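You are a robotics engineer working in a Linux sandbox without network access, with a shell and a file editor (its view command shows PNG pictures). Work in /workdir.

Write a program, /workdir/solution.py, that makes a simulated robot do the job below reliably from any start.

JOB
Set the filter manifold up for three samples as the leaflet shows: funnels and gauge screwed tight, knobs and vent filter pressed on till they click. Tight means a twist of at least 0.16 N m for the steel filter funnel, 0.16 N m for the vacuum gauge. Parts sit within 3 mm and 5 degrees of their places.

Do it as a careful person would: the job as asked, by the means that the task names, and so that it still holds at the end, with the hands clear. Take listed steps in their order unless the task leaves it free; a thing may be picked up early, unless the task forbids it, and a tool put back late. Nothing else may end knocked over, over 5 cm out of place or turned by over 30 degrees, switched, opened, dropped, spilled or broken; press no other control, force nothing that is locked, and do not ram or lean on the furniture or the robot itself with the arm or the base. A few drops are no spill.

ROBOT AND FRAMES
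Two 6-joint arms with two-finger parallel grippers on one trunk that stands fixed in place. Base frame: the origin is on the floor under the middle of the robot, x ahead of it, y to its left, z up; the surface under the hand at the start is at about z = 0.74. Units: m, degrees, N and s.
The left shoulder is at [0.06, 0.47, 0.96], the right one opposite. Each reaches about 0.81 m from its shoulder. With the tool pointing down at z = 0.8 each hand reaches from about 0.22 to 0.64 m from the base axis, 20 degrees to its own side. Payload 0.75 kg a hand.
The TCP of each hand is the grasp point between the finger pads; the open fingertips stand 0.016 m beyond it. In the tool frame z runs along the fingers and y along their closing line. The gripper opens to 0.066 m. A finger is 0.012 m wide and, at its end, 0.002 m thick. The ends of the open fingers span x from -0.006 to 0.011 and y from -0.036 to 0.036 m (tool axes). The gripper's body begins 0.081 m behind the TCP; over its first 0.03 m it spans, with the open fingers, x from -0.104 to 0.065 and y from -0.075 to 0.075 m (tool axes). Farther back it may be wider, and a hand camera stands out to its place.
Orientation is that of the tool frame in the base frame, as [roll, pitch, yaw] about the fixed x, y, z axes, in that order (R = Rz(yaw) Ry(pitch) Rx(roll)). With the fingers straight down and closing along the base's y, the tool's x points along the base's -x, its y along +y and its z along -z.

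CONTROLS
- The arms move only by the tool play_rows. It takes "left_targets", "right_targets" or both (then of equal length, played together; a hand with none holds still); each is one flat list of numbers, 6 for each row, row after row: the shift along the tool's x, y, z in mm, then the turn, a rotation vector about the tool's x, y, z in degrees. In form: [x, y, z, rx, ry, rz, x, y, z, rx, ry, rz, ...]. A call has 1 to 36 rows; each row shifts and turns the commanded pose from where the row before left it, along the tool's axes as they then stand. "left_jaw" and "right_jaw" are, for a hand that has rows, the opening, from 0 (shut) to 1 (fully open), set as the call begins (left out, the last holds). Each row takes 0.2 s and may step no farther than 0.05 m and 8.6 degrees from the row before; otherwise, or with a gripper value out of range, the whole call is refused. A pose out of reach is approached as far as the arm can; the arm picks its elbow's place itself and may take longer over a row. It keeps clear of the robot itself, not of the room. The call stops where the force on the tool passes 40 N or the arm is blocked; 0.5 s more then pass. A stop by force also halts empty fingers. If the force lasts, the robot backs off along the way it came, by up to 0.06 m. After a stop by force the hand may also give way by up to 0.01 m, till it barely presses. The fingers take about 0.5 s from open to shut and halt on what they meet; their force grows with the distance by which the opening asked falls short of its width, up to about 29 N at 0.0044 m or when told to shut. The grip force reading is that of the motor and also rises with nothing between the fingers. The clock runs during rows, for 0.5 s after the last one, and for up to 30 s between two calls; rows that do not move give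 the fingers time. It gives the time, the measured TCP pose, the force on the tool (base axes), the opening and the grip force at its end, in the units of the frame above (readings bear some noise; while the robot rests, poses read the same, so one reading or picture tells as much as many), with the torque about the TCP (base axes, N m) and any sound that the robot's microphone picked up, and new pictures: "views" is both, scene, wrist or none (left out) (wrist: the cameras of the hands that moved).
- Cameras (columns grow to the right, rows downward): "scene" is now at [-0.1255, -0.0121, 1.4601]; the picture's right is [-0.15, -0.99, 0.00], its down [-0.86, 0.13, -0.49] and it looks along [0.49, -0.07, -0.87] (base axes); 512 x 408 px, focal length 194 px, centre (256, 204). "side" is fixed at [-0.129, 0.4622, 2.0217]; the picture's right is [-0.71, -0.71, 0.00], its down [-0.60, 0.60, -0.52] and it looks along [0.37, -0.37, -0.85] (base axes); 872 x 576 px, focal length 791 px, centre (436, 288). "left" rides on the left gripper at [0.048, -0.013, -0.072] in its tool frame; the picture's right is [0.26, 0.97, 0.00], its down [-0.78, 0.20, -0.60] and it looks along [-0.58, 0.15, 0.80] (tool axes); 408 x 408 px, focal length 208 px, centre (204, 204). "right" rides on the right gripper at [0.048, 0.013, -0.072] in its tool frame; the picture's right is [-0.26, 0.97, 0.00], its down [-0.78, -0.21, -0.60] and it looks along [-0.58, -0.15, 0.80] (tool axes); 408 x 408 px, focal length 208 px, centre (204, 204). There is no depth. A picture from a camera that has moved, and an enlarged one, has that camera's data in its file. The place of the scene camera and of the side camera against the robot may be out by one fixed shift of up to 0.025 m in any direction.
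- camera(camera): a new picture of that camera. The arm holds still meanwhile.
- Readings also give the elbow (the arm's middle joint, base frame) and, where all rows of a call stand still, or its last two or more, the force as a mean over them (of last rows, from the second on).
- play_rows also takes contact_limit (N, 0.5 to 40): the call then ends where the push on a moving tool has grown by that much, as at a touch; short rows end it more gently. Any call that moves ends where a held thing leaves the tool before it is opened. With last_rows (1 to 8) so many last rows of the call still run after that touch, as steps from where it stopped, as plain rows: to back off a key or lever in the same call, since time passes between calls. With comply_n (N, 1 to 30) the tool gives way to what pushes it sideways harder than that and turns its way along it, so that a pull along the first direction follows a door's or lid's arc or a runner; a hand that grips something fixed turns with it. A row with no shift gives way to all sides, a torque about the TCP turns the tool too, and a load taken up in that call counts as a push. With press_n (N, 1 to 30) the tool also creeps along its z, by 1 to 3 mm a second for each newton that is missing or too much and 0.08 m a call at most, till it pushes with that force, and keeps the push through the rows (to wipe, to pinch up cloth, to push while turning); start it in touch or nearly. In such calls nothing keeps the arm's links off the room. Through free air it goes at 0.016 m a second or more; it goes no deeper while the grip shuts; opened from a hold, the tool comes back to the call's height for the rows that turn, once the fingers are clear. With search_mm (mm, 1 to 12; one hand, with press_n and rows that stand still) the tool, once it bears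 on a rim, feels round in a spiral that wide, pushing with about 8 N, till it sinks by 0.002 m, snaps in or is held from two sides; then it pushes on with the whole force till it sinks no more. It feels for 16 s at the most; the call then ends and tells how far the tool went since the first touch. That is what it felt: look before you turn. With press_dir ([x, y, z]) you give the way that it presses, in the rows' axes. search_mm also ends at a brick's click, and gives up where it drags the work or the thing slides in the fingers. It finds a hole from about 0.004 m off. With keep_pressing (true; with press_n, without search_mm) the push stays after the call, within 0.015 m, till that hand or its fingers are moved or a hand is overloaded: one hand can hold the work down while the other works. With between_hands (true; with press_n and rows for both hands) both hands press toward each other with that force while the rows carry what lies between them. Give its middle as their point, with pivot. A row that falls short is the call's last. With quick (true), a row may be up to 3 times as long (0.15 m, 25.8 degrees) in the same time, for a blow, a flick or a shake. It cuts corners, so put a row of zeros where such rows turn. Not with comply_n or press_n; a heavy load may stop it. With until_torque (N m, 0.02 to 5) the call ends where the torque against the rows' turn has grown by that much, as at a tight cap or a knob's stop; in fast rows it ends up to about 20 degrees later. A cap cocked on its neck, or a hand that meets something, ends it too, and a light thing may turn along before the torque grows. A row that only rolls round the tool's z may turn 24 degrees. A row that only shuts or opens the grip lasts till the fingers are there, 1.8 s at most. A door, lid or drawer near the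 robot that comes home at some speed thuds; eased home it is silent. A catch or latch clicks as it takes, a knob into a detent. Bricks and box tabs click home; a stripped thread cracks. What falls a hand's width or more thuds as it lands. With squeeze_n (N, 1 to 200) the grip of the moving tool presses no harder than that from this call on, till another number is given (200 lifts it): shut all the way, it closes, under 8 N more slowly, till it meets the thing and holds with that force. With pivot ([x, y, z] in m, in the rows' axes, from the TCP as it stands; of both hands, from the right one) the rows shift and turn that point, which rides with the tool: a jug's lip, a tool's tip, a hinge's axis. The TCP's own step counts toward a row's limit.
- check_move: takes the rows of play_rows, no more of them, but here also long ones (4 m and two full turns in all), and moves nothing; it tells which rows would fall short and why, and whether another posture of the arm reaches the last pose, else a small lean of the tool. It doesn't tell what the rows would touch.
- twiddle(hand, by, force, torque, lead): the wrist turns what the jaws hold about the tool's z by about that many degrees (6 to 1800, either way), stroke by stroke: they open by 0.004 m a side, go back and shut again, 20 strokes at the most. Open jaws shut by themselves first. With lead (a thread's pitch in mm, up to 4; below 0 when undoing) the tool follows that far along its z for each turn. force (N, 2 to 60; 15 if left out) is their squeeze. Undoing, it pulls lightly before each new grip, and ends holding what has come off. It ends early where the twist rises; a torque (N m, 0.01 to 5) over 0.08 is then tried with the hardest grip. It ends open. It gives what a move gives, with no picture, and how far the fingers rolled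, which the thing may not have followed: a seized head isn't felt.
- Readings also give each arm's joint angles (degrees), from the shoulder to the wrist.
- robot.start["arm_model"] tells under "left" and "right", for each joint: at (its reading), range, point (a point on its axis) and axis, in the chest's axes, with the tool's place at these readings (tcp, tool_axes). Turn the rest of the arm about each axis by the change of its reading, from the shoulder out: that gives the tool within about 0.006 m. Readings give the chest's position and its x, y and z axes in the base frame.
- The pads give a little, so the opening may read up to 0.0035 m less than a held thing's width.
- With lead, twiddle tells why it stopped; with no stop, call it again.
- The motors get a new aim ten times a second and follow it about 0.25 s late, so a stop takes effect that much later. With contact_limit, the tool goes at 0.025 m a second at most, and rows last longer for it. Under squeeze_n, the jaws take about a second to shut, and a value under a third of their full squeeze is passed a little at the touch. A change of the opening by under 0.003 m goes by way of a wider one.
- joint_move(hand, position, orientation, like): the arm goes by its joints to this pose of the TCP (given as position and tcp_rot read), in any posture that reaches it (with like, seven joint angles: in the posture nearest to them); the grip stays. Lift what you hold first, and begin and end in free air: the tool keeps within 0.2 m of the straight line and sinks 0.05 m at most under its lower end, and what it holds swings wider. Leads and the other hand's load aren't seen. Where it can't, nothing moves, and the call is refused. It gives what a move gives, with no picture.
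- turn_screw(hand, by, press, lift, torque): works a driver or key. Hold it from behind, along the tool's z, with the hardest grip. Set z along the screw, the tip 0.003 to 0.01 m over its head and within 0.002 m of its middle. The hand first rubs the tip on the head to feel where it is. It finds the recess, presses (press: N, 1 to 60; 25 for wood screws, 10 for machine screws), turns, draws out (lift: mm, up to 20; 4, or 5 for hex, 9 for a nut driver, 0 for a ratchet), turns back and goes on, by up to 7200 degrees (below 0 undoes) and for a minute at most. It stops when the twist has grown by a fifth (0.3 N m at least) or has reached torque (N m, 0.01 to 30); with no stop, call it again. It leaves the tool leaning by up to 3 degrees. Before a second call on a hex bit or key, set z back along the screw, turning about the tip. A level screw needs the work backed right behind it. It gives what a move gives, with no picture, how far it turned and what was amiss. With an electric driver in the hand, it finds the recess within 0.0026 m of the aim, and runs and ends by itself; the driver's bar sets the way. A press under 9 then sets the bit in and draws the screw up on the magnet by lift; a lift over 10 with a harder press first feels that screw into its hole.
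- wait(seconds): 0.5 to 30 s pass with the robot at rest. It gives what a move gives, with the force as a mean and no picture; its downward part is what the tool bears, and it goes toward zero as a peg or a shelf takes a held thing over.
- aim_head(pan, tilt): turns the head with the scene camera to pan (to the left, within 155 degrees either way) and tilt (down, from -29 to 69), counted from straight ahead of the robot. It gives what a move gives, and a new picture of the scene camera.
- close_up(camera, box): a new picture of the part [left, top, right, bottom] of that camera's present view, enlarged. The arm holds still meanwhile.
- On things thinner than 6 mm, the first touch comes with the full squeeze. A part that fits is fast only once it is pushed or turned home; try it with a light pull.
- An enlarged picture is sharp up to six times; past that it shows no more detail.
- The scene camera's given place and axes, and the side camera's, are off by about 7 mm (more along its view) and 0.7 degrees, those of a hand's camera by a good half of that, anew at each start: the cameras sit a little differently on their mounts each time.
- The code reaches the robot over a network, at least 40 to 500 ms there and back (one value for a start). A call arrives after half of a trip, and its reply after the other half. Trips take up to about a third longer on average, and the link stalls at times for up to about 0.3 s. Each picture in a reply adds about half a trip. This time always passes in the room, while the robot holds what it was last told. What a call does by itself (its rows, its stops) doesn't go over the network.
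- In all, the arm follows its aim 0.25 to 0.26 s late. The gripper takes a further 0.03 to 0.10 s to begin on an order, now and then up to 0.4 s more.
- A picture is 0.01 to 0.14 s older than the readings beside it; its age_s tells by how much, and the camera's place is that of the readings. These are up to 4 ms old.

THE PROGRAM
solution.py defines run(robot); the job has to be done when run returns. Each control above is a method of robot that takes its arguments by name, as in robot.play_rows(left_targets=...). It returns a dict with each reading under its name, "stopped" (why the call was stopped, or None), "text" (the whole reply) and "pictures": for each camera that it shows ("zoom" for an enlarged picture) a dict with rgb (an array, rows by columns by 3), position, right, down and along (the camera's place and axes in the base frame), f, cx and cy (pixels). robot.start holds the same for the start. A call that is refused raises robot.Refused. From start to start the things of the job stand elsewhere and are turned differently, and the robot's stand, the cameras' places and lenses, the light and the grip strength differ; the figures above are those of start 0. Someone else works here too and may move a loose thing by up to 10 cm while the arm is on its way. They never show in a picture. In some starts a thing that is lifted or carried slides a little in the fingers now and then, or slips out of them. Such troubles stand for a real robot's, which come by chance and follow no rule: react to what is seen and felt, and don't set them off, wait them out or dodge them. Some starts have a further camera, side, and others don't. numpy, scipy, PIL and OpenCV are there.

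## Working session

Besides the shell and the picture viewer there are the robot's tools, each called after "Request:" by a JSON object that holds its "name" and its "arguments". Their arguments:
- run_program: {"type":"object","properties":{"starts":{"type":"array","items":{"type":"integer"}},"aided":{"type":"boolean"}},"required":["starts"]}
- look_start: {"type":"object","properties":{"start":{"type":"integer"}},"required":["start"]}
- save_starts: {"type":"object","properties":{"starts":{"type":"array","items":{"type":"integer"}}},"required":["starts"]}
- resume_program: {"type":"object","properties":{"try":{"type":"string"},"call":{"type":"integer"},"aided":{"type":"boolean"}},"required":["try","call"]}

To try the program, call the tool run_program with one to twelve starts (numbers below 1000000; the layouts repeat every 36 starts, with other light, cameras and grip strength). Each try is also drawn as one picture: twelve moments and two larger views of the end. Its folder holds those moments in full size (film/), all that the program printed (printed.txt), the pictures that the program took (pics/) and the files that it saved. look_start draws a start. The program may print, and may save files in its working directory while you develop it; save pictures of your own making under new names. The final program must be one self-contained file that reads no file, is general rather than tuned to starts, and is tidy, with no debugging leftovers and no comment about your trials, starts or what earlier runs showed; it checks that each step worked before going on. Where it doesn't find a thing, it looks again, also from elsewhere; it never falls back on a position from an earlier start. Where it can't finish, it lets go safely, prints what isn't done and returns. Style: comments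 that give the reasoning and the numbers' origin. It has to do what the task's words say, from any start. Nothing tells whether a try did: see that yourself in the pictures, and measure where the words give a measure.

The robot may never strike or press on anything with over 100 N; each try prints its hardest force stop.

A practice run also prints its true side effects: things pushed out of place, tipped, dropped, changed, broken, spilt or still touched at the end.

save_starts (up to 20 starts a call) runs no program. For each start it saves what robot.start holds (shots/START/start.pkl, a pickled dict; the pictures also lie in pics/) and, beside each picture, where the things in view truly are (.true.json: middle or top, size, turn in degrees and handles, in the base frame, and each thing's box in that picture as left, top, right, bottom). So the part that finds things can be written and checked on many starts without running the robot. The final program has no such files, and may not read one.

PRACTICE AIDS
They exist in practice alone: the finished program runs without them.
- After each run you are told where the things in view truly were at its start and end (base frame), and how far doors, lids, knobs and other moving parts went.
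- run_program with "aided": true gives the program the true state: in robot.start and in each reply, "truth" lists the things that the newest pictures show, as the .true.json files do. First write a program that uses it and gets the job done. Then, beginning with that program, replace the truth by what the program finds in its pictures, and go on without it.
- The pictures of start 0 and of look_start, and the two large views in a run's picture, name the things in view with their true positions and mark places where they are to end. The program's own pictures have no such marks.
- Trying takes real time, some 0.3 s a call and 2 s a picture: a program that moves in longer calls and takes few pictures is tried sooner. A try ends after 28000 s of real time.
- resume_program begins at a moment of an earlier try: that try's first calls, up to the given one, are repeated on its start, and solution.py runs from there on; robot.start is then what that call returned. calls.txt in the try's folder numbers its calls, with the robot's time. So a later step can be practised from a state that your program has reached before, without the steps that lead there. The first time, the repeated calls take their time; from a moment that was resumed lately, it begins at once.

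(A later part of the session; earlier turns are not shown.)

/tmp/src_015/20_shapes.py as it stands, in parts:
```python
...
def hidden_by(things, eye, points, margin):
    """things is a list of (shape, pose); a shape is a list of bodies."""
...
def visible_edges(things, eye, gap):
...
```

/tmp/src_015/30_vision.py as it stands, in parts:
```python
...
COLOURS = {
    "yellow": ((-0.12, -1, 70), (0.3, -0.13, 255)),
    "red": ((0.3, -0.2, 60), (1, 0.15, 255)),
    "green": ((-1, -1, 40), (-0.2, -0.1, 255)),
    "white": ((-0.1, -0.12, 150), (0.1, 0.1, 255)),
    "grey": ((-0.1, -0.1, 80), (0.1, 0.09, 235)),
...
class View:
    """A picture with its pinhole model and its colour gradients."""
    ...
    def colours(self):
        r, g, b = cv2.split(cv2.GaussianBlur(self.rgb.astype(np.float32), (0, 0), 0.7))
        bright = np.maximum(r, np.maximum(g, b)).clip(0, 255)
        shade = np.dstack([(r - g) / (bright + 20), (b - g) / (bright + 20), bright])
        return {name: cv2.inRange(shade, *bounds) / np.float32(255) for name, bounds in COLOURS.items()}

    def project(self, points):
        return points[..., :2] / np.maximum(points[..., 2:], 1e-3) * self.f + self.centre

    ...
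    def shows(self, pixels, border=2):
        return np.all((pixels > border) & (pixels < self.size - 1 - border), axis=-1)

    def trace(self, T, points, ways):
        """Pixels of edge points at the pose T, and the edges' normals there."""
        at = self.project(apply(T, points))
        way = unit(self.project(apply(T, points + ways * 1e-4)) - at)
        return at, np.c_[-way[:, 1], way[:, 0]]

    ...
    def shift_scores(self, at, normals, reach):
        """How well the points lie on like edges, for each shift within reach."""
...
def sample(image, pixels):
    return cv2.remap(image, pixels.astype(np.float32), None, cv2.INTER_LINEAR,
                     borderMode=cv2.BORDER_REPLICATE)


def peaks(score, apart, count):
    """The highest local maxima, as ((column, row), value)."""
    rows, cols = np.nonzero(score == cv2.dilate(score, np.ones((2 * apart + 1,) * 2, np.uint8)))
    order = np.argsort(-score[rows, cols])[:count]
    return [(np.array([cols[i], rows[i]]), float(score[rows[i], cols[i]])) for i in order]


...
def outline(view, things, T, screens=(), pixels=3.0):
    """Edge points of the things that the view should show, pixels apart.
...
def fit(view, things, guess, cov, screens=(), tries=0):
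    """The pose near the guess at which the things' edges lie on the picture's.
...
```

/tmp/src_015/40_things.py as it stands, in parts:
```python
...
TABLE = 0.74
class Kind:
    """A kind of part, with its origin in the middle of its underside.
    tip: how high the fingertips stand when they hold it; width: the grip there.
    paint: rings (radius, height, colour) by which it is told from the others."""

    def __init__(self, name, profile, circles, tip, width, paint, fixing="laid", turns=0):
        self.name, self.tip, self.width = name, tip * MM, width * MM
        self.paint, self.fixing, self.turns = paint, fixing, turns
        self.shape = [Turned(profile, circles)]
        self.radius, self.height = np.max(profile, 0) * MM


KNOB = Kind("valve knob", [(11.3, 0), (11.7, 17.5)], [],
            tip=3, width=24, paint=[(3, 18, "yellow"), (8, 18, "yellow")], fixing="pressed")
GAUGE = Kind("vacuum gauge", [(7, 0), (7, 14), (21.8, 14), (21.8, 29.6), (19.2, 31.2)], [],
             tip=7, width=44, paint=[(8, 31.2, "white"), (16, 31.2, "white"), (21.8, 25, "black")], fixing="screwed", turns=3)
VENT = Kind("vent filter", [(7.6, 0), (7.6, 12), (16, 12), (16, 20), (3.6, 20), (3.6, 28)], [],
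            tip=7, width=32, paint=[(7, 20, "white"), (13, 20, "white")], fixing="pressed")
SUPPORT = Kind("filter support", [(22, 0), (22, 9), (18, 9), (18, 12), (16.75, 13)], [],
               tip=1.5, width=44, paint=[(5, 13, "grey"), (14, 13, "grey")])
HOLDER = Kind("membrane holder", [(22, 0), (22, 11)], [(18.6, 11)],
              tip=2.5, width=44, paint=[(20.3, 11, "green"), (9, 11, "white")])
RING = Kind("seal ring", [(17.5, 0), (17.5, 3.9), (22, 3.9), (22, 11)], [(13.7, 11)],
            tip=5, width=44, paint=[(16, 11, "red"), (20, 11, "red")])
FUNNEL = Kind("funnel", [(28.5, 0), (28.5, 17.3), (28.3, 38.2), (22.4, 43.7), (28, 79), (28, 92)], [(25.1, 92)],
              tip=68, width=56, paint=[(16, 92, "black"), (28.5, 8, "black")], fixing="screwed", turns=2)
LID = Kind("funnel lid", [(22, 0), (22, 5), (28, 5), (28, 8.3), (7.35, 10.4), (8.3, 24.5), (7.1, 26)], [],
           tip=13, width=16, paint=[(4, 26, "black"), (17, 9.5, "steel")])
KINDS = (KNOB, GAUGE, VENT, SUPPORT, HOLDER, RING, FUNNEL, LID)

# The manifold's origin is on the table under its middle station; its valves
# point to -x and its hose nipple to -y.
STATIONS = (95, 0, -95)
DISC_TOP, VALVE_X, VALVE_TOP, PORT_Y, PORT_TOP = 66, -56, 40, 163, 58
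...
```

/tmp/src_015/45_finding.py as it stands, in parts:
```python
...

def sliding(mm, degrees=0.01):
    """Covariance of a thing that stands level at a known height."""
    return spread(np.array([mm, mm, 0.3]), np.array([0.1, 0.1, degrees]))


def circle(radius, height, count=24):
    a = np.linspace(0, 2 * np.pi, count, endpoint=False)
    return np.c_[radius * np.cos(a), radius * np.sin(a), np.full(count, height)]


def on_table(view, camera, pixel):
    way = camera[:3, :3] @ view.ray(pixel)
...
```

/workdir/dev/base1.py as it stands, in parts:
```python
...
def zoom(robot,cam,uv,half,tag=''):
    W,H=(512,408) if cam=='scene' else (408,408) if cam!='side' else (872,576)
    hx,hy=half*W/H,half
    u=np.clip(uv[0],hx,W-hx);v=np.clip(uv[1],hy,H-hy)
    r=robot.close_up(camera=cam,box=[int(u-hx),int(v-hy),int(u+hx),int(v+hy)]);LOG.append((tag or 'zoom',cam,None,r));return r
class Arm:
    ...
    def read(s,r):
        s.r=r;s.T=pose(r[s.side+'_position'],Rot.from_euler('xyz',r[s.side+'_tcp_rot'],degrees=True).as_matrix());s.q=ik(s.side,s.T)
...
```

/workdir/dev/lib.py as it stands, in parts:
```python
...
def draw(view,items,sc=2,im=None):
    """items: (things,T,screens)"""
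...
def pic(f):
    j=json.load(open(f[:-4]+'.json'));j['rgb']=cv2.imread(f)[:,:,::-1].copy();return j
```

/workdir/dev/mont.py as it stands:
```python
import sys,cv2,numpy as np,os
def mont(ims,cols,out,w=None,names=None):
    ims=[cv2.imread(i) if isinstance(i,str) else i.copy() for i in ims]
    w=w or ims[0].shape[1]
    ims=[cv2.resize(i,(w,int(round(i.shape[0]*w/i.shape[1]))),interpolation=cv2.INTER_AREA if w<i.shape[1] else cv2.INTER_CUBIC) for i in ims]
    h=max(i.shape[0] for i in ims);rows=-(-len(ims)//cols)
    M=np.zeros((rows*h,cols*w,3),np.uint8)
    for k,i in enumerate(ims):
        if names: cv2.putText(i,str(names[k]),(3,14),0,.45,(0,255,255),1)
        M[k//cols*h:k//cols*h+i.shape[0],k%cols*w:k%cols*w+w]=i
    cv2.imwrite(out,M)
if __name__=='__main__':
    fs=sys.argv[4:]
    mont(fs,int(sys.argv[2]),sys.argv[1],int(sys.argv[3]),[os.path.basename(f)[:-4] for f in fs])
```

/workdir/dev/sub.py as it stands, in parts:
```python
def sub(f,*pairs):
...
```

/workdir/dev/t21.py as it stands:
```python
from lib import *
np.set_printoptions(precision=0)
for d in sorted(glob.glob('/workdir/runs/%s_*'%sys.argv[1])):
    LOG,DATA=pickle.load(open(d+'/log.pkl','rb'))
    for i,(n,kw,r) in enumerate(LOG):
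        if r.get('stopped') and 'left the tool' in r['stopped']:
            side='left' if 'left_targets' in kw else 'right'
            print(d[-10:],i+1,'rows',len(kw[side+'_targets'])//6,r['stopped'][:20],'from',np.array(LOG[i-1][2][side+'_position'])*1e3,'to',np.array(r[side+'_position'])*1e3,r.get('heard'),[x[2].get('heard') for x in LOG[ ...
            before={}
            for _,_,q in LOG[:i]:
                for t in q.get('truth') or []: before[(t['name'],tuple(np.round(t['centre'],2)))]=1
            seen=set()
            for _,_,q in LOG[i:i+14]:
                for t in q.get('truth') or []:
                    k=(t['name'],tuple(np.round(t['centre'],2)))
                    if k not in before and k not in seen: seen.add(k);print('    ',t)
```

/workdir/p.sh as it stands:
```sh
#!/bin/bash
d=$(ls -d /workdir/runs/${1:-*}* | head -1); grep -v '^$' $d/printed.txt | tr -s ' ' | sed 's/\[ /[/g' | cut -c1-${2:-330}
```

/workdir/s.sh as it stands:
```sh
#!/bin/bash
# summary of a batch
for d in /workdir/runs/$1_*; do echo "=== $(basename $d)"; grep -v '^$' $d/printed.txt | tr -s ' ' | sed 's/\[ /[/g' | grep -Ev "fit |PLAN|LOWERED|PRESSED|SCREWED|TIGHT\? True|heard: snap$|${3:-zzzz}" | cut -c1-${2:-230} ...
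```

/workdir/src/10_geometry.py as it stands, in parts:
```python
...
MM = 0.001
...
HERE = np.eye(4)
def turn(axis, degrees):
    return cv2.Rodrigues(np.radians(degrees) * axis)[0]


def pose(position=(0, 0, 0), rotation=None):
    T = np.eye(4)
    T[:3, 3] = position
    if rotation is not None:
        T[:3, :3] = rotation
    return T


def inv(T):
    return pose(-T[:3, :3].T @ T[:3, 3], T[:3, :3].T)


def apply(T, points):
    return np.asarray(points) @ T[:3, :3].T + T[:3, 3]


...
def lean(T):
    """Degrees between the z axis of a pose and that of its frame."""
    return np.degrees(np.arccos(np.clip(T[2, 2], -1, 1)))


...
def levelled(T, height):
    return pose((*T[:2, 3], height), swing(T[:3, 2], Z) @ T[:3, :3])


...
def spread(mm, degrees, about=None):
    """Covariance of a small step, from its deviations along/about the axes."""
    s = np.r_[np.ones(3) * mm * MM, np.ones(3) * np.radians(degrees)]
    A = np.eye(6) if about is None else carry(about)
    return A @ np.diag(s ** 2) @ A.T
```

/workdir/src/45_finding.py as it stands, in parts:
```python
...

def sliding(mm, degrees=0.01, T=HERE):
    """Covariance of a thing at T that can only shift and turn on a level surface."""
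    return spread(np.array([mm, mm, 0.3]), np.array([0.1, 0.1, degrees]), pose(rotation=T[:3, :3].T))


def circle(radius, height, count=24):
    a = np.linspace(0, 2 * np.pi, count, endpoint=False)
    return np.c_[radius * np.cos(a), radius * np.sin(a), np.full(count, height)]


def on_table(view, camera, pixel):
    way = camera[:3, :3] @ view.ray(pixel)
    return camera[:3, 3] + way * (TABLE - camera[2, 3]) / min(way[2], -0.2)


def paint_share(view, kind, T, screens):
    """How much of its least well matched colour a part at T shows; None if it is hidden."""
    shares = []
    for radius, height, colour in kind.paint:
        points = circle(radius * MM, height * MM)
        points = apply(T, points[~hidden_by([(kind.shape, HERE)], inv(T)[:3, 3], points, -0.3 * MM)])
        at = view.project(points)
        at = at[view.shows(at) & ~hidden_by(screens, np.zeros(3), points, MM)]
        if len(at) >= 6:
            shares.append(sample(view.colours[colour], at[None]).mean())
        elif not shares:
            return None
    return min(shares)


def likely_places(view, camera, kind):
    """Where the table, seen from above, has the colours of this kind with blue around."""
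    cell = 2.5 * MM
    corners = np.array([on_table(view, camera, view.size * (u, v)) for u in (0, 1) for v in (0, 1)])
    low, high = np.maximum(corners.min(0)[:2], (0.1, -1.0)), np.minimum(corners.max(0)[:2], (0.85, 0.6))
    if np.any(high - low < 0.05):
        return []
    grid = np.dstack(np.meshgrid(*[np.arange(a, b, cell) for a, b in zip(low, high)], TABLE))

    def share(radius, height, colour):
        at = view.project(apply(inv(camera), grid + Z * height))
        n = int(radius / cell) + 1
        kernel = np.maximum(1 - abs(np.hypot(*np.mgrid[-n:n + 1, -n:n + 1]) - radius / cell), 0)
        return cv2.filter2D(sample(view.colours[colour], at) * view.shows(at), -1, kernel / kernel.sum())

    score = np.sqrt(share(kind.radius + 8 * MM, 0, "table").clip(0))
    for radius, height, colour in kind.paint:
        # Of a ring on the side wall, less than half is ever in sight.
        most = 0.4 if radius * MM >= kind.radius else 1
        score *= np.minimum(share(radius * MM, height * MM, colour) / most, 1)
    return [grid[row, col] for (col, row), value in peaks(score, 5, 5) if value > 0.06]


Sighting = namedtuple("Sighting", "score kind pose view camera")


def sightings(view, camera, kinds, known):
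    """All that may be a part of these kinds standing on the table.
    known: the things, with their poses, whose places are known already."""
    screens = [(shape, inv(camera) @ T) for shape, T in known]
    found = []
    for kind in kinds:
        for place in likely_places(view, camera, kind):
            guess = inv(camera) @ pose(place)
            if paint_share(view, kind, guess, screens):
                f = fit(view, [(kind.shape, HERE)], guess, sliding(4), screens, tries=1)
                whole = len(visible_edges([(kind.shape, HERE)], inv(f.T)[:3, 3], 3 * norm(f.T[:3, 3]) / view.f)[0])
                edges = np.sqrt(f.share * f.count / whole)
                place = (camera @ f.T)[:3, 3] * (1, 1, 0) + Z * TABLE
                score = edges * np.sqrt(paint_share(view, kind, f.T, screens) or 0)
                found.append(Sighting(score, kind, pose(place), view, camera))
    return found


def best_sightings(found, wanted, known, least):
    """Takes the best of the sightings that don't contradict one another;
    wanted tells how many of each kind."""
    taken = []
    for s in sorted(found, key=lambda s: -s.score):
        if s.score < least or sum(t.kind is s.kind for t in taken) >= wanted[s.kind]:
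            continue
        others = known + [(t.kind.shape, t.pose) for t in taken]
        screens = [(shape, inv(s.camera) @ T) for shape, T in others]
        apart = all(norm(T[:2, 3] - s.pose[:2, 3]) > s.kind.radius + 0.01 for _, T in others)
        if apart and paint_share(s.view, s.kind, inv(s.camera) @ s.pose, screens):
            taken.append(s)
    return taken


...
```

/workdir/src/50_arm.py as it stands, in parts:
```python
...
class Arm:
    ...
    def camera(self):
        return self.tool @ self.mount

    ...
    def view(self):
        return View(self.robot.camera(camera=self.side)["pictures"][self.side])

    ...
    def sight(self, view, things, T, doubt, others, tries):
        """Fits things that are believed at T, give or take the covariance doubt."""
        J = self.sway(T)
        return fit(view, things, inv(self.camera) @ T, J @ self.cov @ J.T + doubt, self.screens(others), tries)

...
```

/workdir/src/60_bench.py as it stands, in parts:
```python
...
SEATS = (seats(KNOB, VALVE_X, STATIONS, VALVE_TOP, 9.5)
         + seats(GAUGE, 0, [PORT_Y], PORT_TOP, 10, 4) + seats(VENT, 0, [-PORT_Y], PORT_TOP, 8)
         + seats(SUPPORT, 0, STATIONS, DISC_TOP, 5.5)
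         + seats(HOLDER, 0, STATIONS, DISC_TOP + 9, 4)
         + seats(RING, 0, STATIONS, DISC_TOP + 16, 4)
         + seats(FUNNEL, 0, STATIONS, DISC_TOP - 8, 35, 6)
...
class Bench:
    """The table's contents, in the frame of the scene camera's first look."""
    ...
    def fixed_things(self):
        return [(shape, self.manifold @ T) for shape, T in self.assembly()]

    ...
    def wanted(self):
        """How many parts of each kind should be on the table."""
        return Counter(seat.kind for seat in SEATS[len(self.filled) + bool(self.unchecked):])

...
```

```bash
cd /workdir; ./s.sh 017 150 "STOP|^real|is set up|missing" 16
```

```text
=== 017_start41
=== 017_start43
=== 017_start45
Setback: the right hand was stopped: stopped in row 12 (right hand): the held thing left the tool; the commanded pose is now the measured one.
#466 t=1110 CLEAR [('r', [298.0, -54.0, 973.0], 0.0)]
 TILTED steel filter funnel [0.227, -0.035, 0.768] 96
Setback: no funnel is in sight and in reach.
#496 t=1186 CLEAR []
 TILTED steel filter funnel [0.227, -0.035, 0.768] 96
Setback: no funnel is in sight and in reach.
#523 t=1255 CLEAR []
 TILTED steel filter funnel [0.227, -0.035, 0.768] 96
Setback: no funnel is in sight and in reach.
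#550 t=1323 CLEAR []
 TILTED steel filter funnel [0.227, -0.035, 0.768] 96
Setback: no funnel is in sight and in reach.
#577 t=1392 CLEAR []
 TILTED steel filter funnel [0.227, -0.035, 0.767] 96
Setback: no funnel is in sight and in reach.
=== 017_start48
Setback: the filter support is not where it was.
#226 t=558 CLEAR []
=== 017_start50
Setback: the membrane holder is not where it was.
#196 t=442 CLEAR []
=== 017_start51
Setback: the valve knob is not where it was.
#16 t=58 CLEAR []
=== 017_start52
=== 017_start53
Setback: the vacuum gauge is not where it was.
#81 t=199 CLEAR []
Setback: the right hand was stopped: stopped in row 13 (right hand): the held thing left the tool; the commanded pose is now the measured one.
#372 t=893 CLEAR [('r', [386.0, -54.0, 953.0], 0.0)]
Setback: the right hand was stopped: stopped in row 9 (right hand): the held thing left the tool; the commanded pose is now the measured one.
#461 t=1126 CLEAR [('r', [581.0, -103.0, 947.0], 0.0)]
Setback: the funnel has slipped.
#501 t=1228 CLEAR [('r', [290.0, -11.0, 874.0], 54.7)]
 TILTED steel filter funnel [0.308, -0.018, 0.769] 91
Setback: no funnel is in sight and in reach.
#533 t=1313 CLEAR []
 TILTED steel filter funnel [0.308, -0.018, 0.769] 91
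Setback: no funnel is in sight and in reach.
#559 t=1381 CLEAR []
 TILTED steel filter funnel [0.308, -0.018, 0.769] 91
Setback: no funnel is in sight and in reach.
=== 017_start72
Setback: the right hand was stopped: stopped in row 13 (right hand): the held thing left the tool; the commanded pose is now the measured one.
#150 t=328 CLEAR [('r', [376.0, -57.0, 865.0], 0.0)]
Setback: the filter support is not where it was.
#164 t=355 CLEAR []
=== 017_start76
Setback: the right hand was stopped: stopped in row 12 (right hand): the held thing left the tool; the commanded pose is now the measured one.
#158 t=378 CLEAR [('r', [378.0, 1.0, 888.0], 0.0)]
Setback: the right hand was stopped: stopped in row 12 (right hand): the held thing left the tool; the commanded pose is now the measured one.
#178 t=417 CLEAR [('r', [380.0, 1.0, 888.0], 0.0)]
Setback: the filter support is not where it was.
#223 t=515 CLEAR []
Setback: the left hand was stopped: stopped in row 16 (left hand): the held thing left the tool; the commanded pose is now the measured one.
#420 t=924 CLEAR [('l', [329.0, 44.0, 847.0], 0.0)]
=== 017_start78
=== 017_start85
```

```bash
cd /workdir && ./p.sh 017_start45 150 | awk '/#4[456][0-9] /' | head -22; echo; ./p.sh 017_start53 150 | awk '/#4[5-9][0-9] |#50[0-9] /' | head -30; cd dev; python t21.py 017 | cut -c1-170 | grep -v "^     .*'tilt': 0.*zzz"; ls ../runs/017_start53/f04[5-9]* ../runs/017_start53/f050*; python mont.py /tmp/a.png 3 408 ../runs/017_start53/f0501.jpg $(ls ../runs/017_start53/pics/*scene.png | tail -1) $(ls ../runs/017_start45/pics/*scene.png | tail -1)
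```

```text
 #441 fit sight_manifold sh 0.63 n 413 sur 0.9 [-0.5 1. -0.5 0.2 0. -0. ]
 #441 fit inspect funnel sh 0.71 n 186 sur 0.5 [-0.6 0. 0.5 -0.1 0.3 0. ]
 #441 fit perched funnel sh 0.74 n 193 sur 1.3 [-0.3 0.1 -3.4 -0. 0.1 3.6]
#441 t=1050 PLAN funnel cost 7.6 L0 yaw -45->-60 [461.8 113.7] via [280.4 21.5]
 #444 fit sight_part funnel sh 0.63 n 167 sur 1.4 [-0.9 -0.4 0.6 0.1 0.4 0. ]
 #446 fit sight_part funnel sh 0.65 n 214 sur 0.9 [0. 0. -0.3 -0. -0.2 -0. ]
 #451 fit look funnel sh 0.66 n 221 sur 0.3 [-0.2 0.1 0.3 0.1 0.1 0. ]
#454 t=1081 PLAN funnel cost 4.4 R0 yaw 75->75 [280.4 21.5] 
 #458 fit sight_part funnel sh 0.70 n 179 sur 1.9 [-0.9 0.8 -0.4 -0.5 0.2 0. ]
 #460 fit sight_part funnel sh 0.64 n 203 sur 0.5 [0.5 0. -0.2 -0.1 -0.1 -0. ]
 #466 t=1110 play_rows: STOP stopped in row 12 (right hand): the held thing left the tool; the commanded pose is now the measured one
#466 t=1110 CLEAR [('r', [298.0, -54.0, 973.0], 0.0)]

#450 t=1105 SCREWED off [-0.2 0.2 -0.8] lean 0.1 w 54.9 g 18 F [-1.9, -2.2, -0.8] tw 0.10
 #453 fit sight_manifold sh 0.68 n 276 sur 0.9 [-0.8 0.2 -0.2 -0.2 0.1 0.3]
 #453 fit inspect funnel sh 0.70 n 163 sur 0.5 [0.6 -0.1 0.4 0.4 -0.3 -0. ]
 #453 fit perched funnel sh 0.70 n 163 sur 1.3 [0.5 0.1 -3.5 0.5 -0.3 -2.8]
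#453 t=1110 PLAN funnel cost 12.1 R22 yaw 45->60 [605.8 -95.8] via [304.9 -34. ]
 #455 fit sight_part funnel sh 0.68 n 205 sur 0.6 [-0.3 -0.7 -0.2 -0.1 -0.1 0. ]
 #457 fit sight_part funnel sh 0.61 n 229 sur 0.6 [0.3 -0.3 0.3 0. 0. -0. ]
 #461 t=1126 play_rows: STOP stopped in row 9 (right hand): the held thing left the tool; the commanded pose is now the measured one
#461 t=1126 CLEAR [('r', [581.0, -103.0, 947.0], 0.0)]
 #472 fit follow_manifold sh 0.00 n 0 sur 0.0 [0. 0. 0. 0. 0. 0.]
 #472 fit follow_manifold sh 0.76 n 1111 sur 0.7 [-0.4 -0.3 -0. 0. -0. -0.5]
 #472 fit follow_manifold sh 0.86 n 50 sur 0.6 [-0.5 -0.2 -0. 0. -0. -0.4]
 #472 fit follow_manifold sh 0.00 n 0 sur 0.0 [0. 0. 0. 0. 0. 0.]
 #472 fit follow_manifold sh 0.76 n 1478 sur 0.9 [-0.4 -0.2 -0. 0.1 -0. -0.5]
 #472 fit follow_manifold sh 0.76 n 413 sur 0.5 [-1.1 -0. -0. 0. -0. -0.3]
#472 missing ['funnel']
 #474 fit sight_manifold sh 0.67 n 402 sur 0.9 [-0.7 -0.7 -0.4 0. 0.2 -0.3]
 #474 fit inspect funnel sh 0.23 n 51 sur 4.0 [-2.2 4.9 0.6 -2.2 -2.4 -0. ]
 #474 fit perched funnel sh 0.42 n 66 sur 2.9 [-1.6 5. -3.3 6.8 -7.4 2.4]
#474 missing ['funnel']
#476 missing ['funnel']
#478 missing ['funnel']
#480 missing ['funnel']
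#483 missing ['funnel']
#485 missing ['funnel']
#488 missing ['funnel']
#490 missing ['funnel']
#490 t=1202 PLAN funnel cost 12.6 R22 yaw 45->60 [607.4 -96.3] via [285.8 -24.3]
 #492 fit sight_part funnel sh 0.68 n 212 sur 0.6 [-0.7 -0.5 -0.1 -0.1 0.1 -0. ]
 #494 fit sight_part funnel sh 0.62 n 233 sur 0.3 [0.1 -0.2 0.1 -0. -0. 0. ]
17_start45 466 rows 25 stopped in row 12 (r from [294.  26. 823.] to [312. -52. 972.] None [None, None, None, None]
     {'name': 'steel filter funnel', 'centre': [0.227, -0.04, 0.769], 'size': [0.058, 0.057, 0.092], 'yaw': -120.0, 'tilt': 90, 'foot_top_z': [0.728, 0.81]}
17_start53 372 rows 21 stopped in row 13 (r from [283.  14. 823.] to [396. -61. 952.] thud [None, None, None, None]
17_start53 461 rows 23 stopped in row 9 (ri from [ 613. -106.  826.] to [ 589. -112.  946.] None [None, None, None, None]
     {'name': 'steel filter funnel', 'centre': [0.615, -0.107, 0.786], 'size': [0.058, 0.057, 0.092], 'yaw': 15.0, 'tilt': 0, 'foot_top_z': [0.74, 0.832]}
17_start72 150 rows 18 stopped in row 13 (r from [300.  99. 760.] to [359. -60. 866.] thud [None, None, None, None]
     {'name': 'steel filter support', 'centre': [0.342, 0.032, 0.746], 'size': [0.044, 0.044, 0.013], 'yaw': 131.0, 'tilt': 0, 'foot_top_z': [0.74, 0.753]}
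     {'name': 'steel filter support', 'centre': [0.305, 0.11, 0.746], 'size': [0.044, 0.044, 0.013], 'yaw': 126.0, 'tilt': 0, 'foot_top_z': [0.74, 0.753]}
17_start76 158 rows 22 stopped in row 12 (r from [326.  52. 759.] to [368. -11. 889.] None [None, None, None, None]
17_start76 178 rows 20 stopped in row 12 (r from [329.  50. 758.] to [370. -11. 889.] None [None, None, None, None]
     {'name': 'steel filter support', 'centre': [0.319, 0.051, 0.746], 'size': [0.044, 0.044, 0.013], 'yaw': -101.0, 'tilt': 0, 'foot_top_z': [0.74, 0.753]}
17_start76 420 rows 18 stopped in row 16 (l from [438. 313. 824.] to [320.  34. 847.] None [None, None, None, None]
     {'name': 'steel filter funnel', 'centre': [0.384, 0.135, 0.786], 'size': [0.058, 0.057, 0.092], 'yaw': -158.0, 'tilt': 0, 'foot_top_z': [0.74, 0.832]}
../runs/017_start53/f0453.jpg
../runs/017_start53/f0455.jpg
../runs/017_start53/f0457.jpg
../runs/017_start53/f0472.jpg
../runs/017_start53/f0474.jpg
../runs/017_start53/f0492.jpg
../runs/017_start53/f0494.jpg
../runs/017_start53/f0501.jpg
```

View /tmp/a.png

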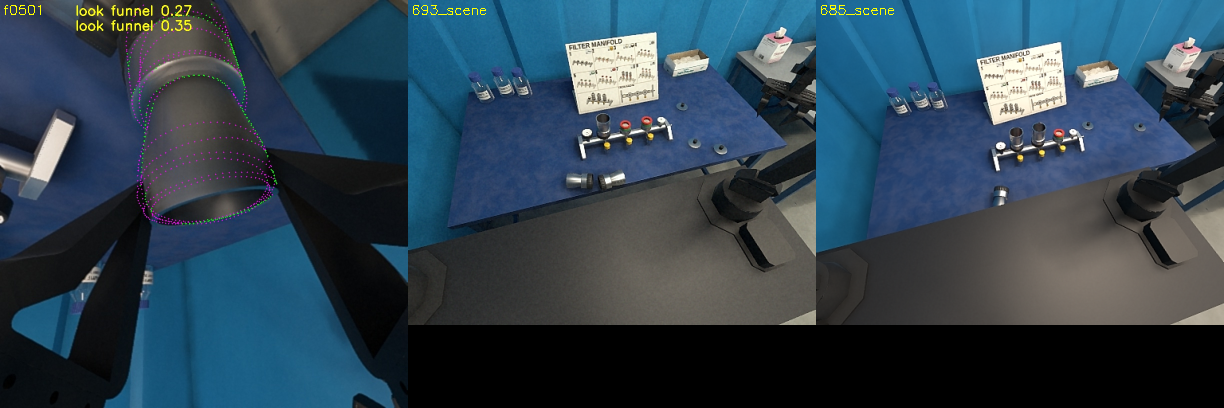

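```bash
cd /workdir && cp -r src /tmp/src_017 && python - <<'E'
exec(open('dev/sub.py').read())
sub('src/40_things.py',
('''    paint: rings (radius, height, colour) by which it is told from the others."""

    def __init__(self, name, profile, circles, tip, width, paint, fixing="laid", turns=0):
        self.name, self.tip, self.width = name, tip * MM, width * MM
        self.paint, self.fixing, self.turns = paint, fixing, turns
''','''    band: the middle height of the band that the fingers close on.
    paint: rings (radius, height, colour) by which it is told from the others.
    falls: the tilts at which it may lie once it has fallen; a flat part leans on a neighbour."""

    def __init__(self, name, profile, circles, tip, width, band, paint, falls=(15, 30, 50), fixing="laid", turns=0):
        self.name, self.tip, self.width, self.band = name, tip * MM, width * MM, band * MM
        self.paint, self.falls, self.fixing, self.turns = paint, falls, fixing, turns
'''),
('''        self.radius, self.height = np.max(profile, 0) * MM
''','''        self.radius, self.height = np.max(profile, 0) * MM
        self.middle = Z * self.height / 2

    def resting(self, place, tilt, heading):
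        """Its pose with its middle over a place on the table and its top tilted to that heading."""
        R = turn(Z, heading) @ turn(Y, tilt)
        lowest = (self.shape[0].profile @ R[2, ::2]).min()
        return pose((*(place - R @ self.middle)[:2], TABLE - lowest), R)
'''),
(('KNOB = Kind','KINDS = '),'''KNOB = Kind("valve knob", [(11.3, 0), (11.7, 17.5)], [],
            tip=3, width=24, band=9, paint=[(3, 18, "yellow"), (8, 18, "yellow")],
            falls=(90, 180), fixing="pressed")
GAUGE = Kind("vacuum gauge", [(7, 0), (7, 14), (21.8, 14), (21.8, 29.6), (19.2, 31.2)], [],
             tip=7, width=44, band=21, paint=[(8, 31.2, "white"), (16, 31.2, "white"), (21.8, 25, "black")],
             falls=(43, 90, 180), fixing="screwed", turns=3)
VENT = Kind("vent filter", [(7.6, 0), (7.6, 12), (16, 12), (16, 20), (3.6, 20), (3.6, 28)], [],
            tip=7, width=32, band=16, paint=[(7, 20, "white"), (13, 20, "white")],
            falls=(55, 90, 147), fixing="pressed")
SUPPORT = Kind("filter support", [(22, 0), (22, 9), (18, 9), (18, 12), (16.75, 13)], [],
               tip=1.5, width=44, band=5, paint=[(5, 13, "grey"), (14, 13, "grey")])
HOLDER = Kind("membrane holder", [(22, 0), (22, 11)], [(18.6, 11)],
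              tip=2.5, width=44, band=6, paint=[(20.3, 11, "green"), (9, 11, "white")])
RING = Kind("seal ring", [(17.5, 0), (17.5, 3.9), (22, 3.9), (22, 11)], [(13.7, 11)],
            tip=5, width=44, band=8, paint=[(16, 11, "red"), (20, 11, "red")])
FUNNEL = Kind("funnel", [(28.5, 0), (28.5, 17.3), (28.3, 38.2), (22.4, 43.7), (28, 79), (28, 92)], [(25.1, 92)],
              tip=68, width=56, band=82, paint=[(16, 92, "black"), (28.5, 8, "black")],
              falls=(90,), fixing="screwed", turns=2)
LID = Kind("funnel lid", [(22, 0), (22, 5), (28, 5), (28, 8.3), (7.35, 10.4), (8.3, 24.5), (7.1, 26)], [],
           tip=13, width=16, band=19, paint=[(4, 26, "black"), (17, 9.5, "steel")])
'''))
sub('src/45_finding.py',
(('def likely_places','Sighting = '),'''def likely_places(view, camera, around, rings, count=5):
    """Where the table, seen from above, has these rings of colour with blue so far around."""
    cell = 2.5 * MM
    corners = np.array([on_table(view, camera, view.size * (u, v)) for u in (0, 1) for v in (0, 1)])
    low, high = np.maximum(corners.min(0)[:2], (0.1, -1.0)), np.minimum(corners.max(0)[:2], (0.85, 0.6))
    if np.any(high - low < 0.05):
        return []
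    grid = np.dstack(np.meshgrid(*[np.arange(a, b, cell) for a, b in zip(low, high)], TABLE))

    def share(radius, height, colour):
        at = view.project(apply(inv(camera), grid + Z * height))
        n = int(radius / cell) + 1
        kernel = np.maximum(1 - abs(np.hypot(*np.mgrid[-n:n + 1, -n:n + 1]) - radius / cell), 0)
        return cv2.filter2D(sample(view.colours[colour], at) * view.shows(at), -1, kernel / kernel.sum())

    score = np.sqrt(share(around + 8 * MM, 0, "table").clip(0))
    for radius, height, colour in rings:
        # Of a ring on the side wall, less than half is ever in sight.
        most = 0.4 if radius * MM >= around else 1
        score *= np.minimum(share(radius * MM, height * MM, colour) / most, 1)
    return [grid[row, col] for (col, row), value in peaks(score, 5, count) if value > 0.06]


'''),
(('def sightings','def best_sightings'),'''def edge_score(view, kind, f):
    """How well a fit's edges match; a part that is half hidden can't score in full."""
    whole = len(visible_edges([(kind.shape, HERE)], inv(f.T)[:3, 3], 3 * norm(f.T[:3, 3]) / view.f)[0])
    return np.sqrt(f.share * f.count / whole)


def standing(view, camera, kinds, known):
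    """All that may be a part of these kinds standing on the table.
    known: the things, with their poses, whose places are known already."""
    screens = [(shape, inv(camera) @ T) for shape, T in known]
    for kind in kinds:
        for place in likely_places(view, camera, kind.radius, kind.paint):
            guess = inv(camera) @ pose(place)
            if paint_share(view, kind, guess, screens):
                f = fit(view, [(kind.shape, HERE)], guess, sliding(4), screens, tries=1)
                score = edge_score(view, kind, f) * np.sqrt(paint_share(view, kind, f.T, screens) or 0)
                yield Sighting(score, kind, levelled(camera @ f.T, TABLE), view, camera)


def fallen(view, camera, kinds, known):
    """The same for parts that lie tipped over. Each blot on the table that is
    no known thing is tried in all the ways in which they can lie."""
    screens = [(shape, inv(camera) @ T) for shape, T in known]
    for kind in kinds:
        things, size = [(kind.shape, HERE)], min(kind.radius, kind.height / 2) / MM
        blot = [(0.3 * size, size, "bare"), (0.8 * size, size, "bare")]
        inside = np.vstack([circle(0.8 * r, z) for r, z in kind.shape[0].profile]) * 0.9 + 0.1 * kind.middle
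        for place in likely_places(view, camera, np.hypot(kind.radius, kind.height / 2), blot, 14):
            if hidden_by(known, camera[:3, 3], [place + Z * size * MM], 4 * MM)[0]:
                continue
            rough = []
            for tilt in kind.falls:
                for heading in range(0, 360, 15 if tilt < 180 else 360):
                    T = kind.resting(place, tilt, heading)
                    value, shift = best_shift(view, camera, things, T, 0.6 * kind.radius, screens)
                    rough.append((value, pose(shift) @ T))
            for _, T in sorted(rough, key=lambda r: -r[0])[:5]:
                f = fit(view, things, inv(camera) @ T, lying(kind, T, 3), screens)
                at = view.project(apply(f.T, inside))[None]
                own = np.max([sample(view.colours[colour], at) for _, _, colour in kind.paint], 0).mean()
                paint = min(1, 3 * own) * sample(view.colours["bare"], at).mean()
                yield Sighting(0.8 * edge_score(view, kind, f) * np.sqrt(paint), kind, camera @ f.T, view, camera)


'''),
("def paint_share(",'''def best_shift(view, camera, things, T, reach, screens=(), pixels=6):
    """The level shift, within reach, that lays things at T best on the picture's edges: (score, shift)."""
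    seen = inv(camera) @ T
    points, ways = outline(view, things, seen, screens, pixels)
    if len(points) < 8:
        return 0, np.zeros(3)
    n = int(np.clip(reach * view.f / norm(seen[:3, 3]), 4, 60))
    (spot, value), = peaks(view.shift_scores(*view.trace(seen, points, ways), n), 4, 1)
    at = view.project(seen[:3, 3])
    return value * len(points), on_table(view, camera, at + spot - n) - on_table(view, camera, at)


def paint_share('''),
(('def sliding(','def circle('),'''def sliding(mm, degrees=0.01):
    """Covariance of a thing that stands level at a known height."""
    return spread(np.array([mm, mm, 0.3]), np.array([0.1, 0.1, degrees]))


def lying(kind, T, mm):
    """Covariance of a fallen part, whose tilt and heading are in doubt as well."""
    return spread(np.array([mm, mm, 1]), 4, pose(kind.middle, T[:3, :3].T))


'''),
("""        apart = all(norm(T[:2, 3] - s.pose[:2, 3]) > s.kind.radius + 0.01 for _, T in others)
        if apart and paint_share(s.view, s.kind, inv(s.camera) @ s.pose, screens):
""","""        middles = [T[:3, 3] for _, T in known] + [apply(t.pose, t.kind.middle) for t in taken]
        apart = norm((middles - apply(s.pose, s.kind.middle))[:, :2], axis=1).min() > s.kind.radius + 0.008
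        if apart and (lean(s.pose) > 1 or paint_share(s.view, s.kind, inv(s.camera) @ s.pose, screens)):
"""),
)
sub('src/30_vision.py',
("""        return {name: cv2.inRange(shade, *bounds) / np.float32(255) for name, bounds in COLOURS.items()}
""","""        found = {name: cv2.inRange(shade, *bounds) / np.float32(255) for name, bounds in COLOURS.items()}
        return found | {"bare": 1 - found["table"]}
"""))
import re
s=open('src/45_finding.py').read().replace('"bare"','"not table"');open('src/45_finding.py','w').write(s)
s=open('src/30_vision.py').read().replace('"bare"','"not table"');open('src/30_vision.py','w').write(s)
E
cd dev; cat > t28.py <<'E'
from lib import *
np.set_printoptions(precision=0)
ims=[]
for d,kinds in (('017_start45',[FUNNEL]),('017_start53',[FUNNEL]),('016_start38',[GAUGE,VENT,KNOB,SUPPORT,LID])):
    d='/workdir/runs/'+d
    S=pickle.load(open(sorted(glob.glob(d+'/s*.pkl'))[-1],'rb'));b=Bench(None);b.__dict__.update(S['bench']);b.filled=[SEATS[i] for i in S['filled']]
    views=[View(pic(f)) for f in sorted(glob.glob(d+'/pics/*zoom.png'))[-6:]]
    found=[s for v in views for s in standing(v,b.camera,b.wanted(),b.fixed_things())]
    best=best_sightings(found,b.wanted(),b.fixed_things(),.3)
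    print(d[-7:],[round(float(s.score),2) for s in best])
    known=b.fixed_things()+[(s.kind.shape,s.pose) for s in best if s.score>.55]
    for k in kinds:
        t=time.time();F=[s for v in views for s in fallen(v,b.camera,[k],known)]
        F.sort(key=lambda s:-s.score);out=[]
        for s in F:
            if all(norm(s.pose[:3,3]-o.pose[:3,3])>.015 for o in out): out.append(s)
        print(' ',k.name,len(F),'%.1fs'%(time.time()-t),[(round(float(s.score),2),(apply(s.pose,k.middle)*1e3).astype(int).tolist(),int(lean(s.pose))) for s in out[:4]])
        for s in out[:2]:
            T=inv(s.camera)@s.pose;im=draw(s.view,[([(k.shape,HERE)],T,[])]);ims.append(cv2.getRectSubPix(im,(400,400),tuple(2*s.view.project(apply(T,k.middle)))))
mont(ims[:6],3,'/tmp/a.png',330)
E
python t28.py
```

```text
start45 [0.74, 0.7]
  funnel 315 14.1s [(0.23, [389, -991, 768], 87), (0.2, [393, -995, 768], 88), (0.19, [455, -955, 768], 89), (0.19, [507, -955, 768], 91)]
start53 [0.73, 0.7, 0.69]
  funnel 310 18.7s [(0.51, [298, -11, 768], 91), (0.31, [297, -11, 768], 88), (0.31, [261, -126, 768], 92), (0.25, [516, -931, 768], 88)]
start38 [0.99, 0.97, 0.96, 0.91, 0.86, 0.82, 0.8, 0.78, 0.74, 0.73, 0.71, 0.71, 0.7, 0.69, 0.69, 0.66, 0.58, 0.56, 0.56]
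  vacuum gauge 215 13.8s [(0.52, [413, -659, 755], 179), (0.47, [369, 228, 756], 41), (0.4, [411, -654, 755], 46), (0.38, [590, 46, 755], 50)]
  vent filter 145 12.7s [(0.44, [697, 28, 755], 87), (0.32, [823, -669, 756], 89), (0.31, [816, -670, 755], 90), (0.31, [561, -351, 754], 136)]
  valve knob 95 4.3s [(0.27, [425, -678, 750], 83), (0.25, [413, -670, 752], 78), (0.16, [422, -658, 751], 88), (0.13, [422, -658, 751], 91)]
  filter support 5 1.1s [(0.13, [693, 20, 761], 51), (0.11, [691, 17, 751], 17)]
  funnel lid 15 2.0s [(0.33, [412, -662, 757], 21), (0.17, [446, -962, 762], 40)]
```

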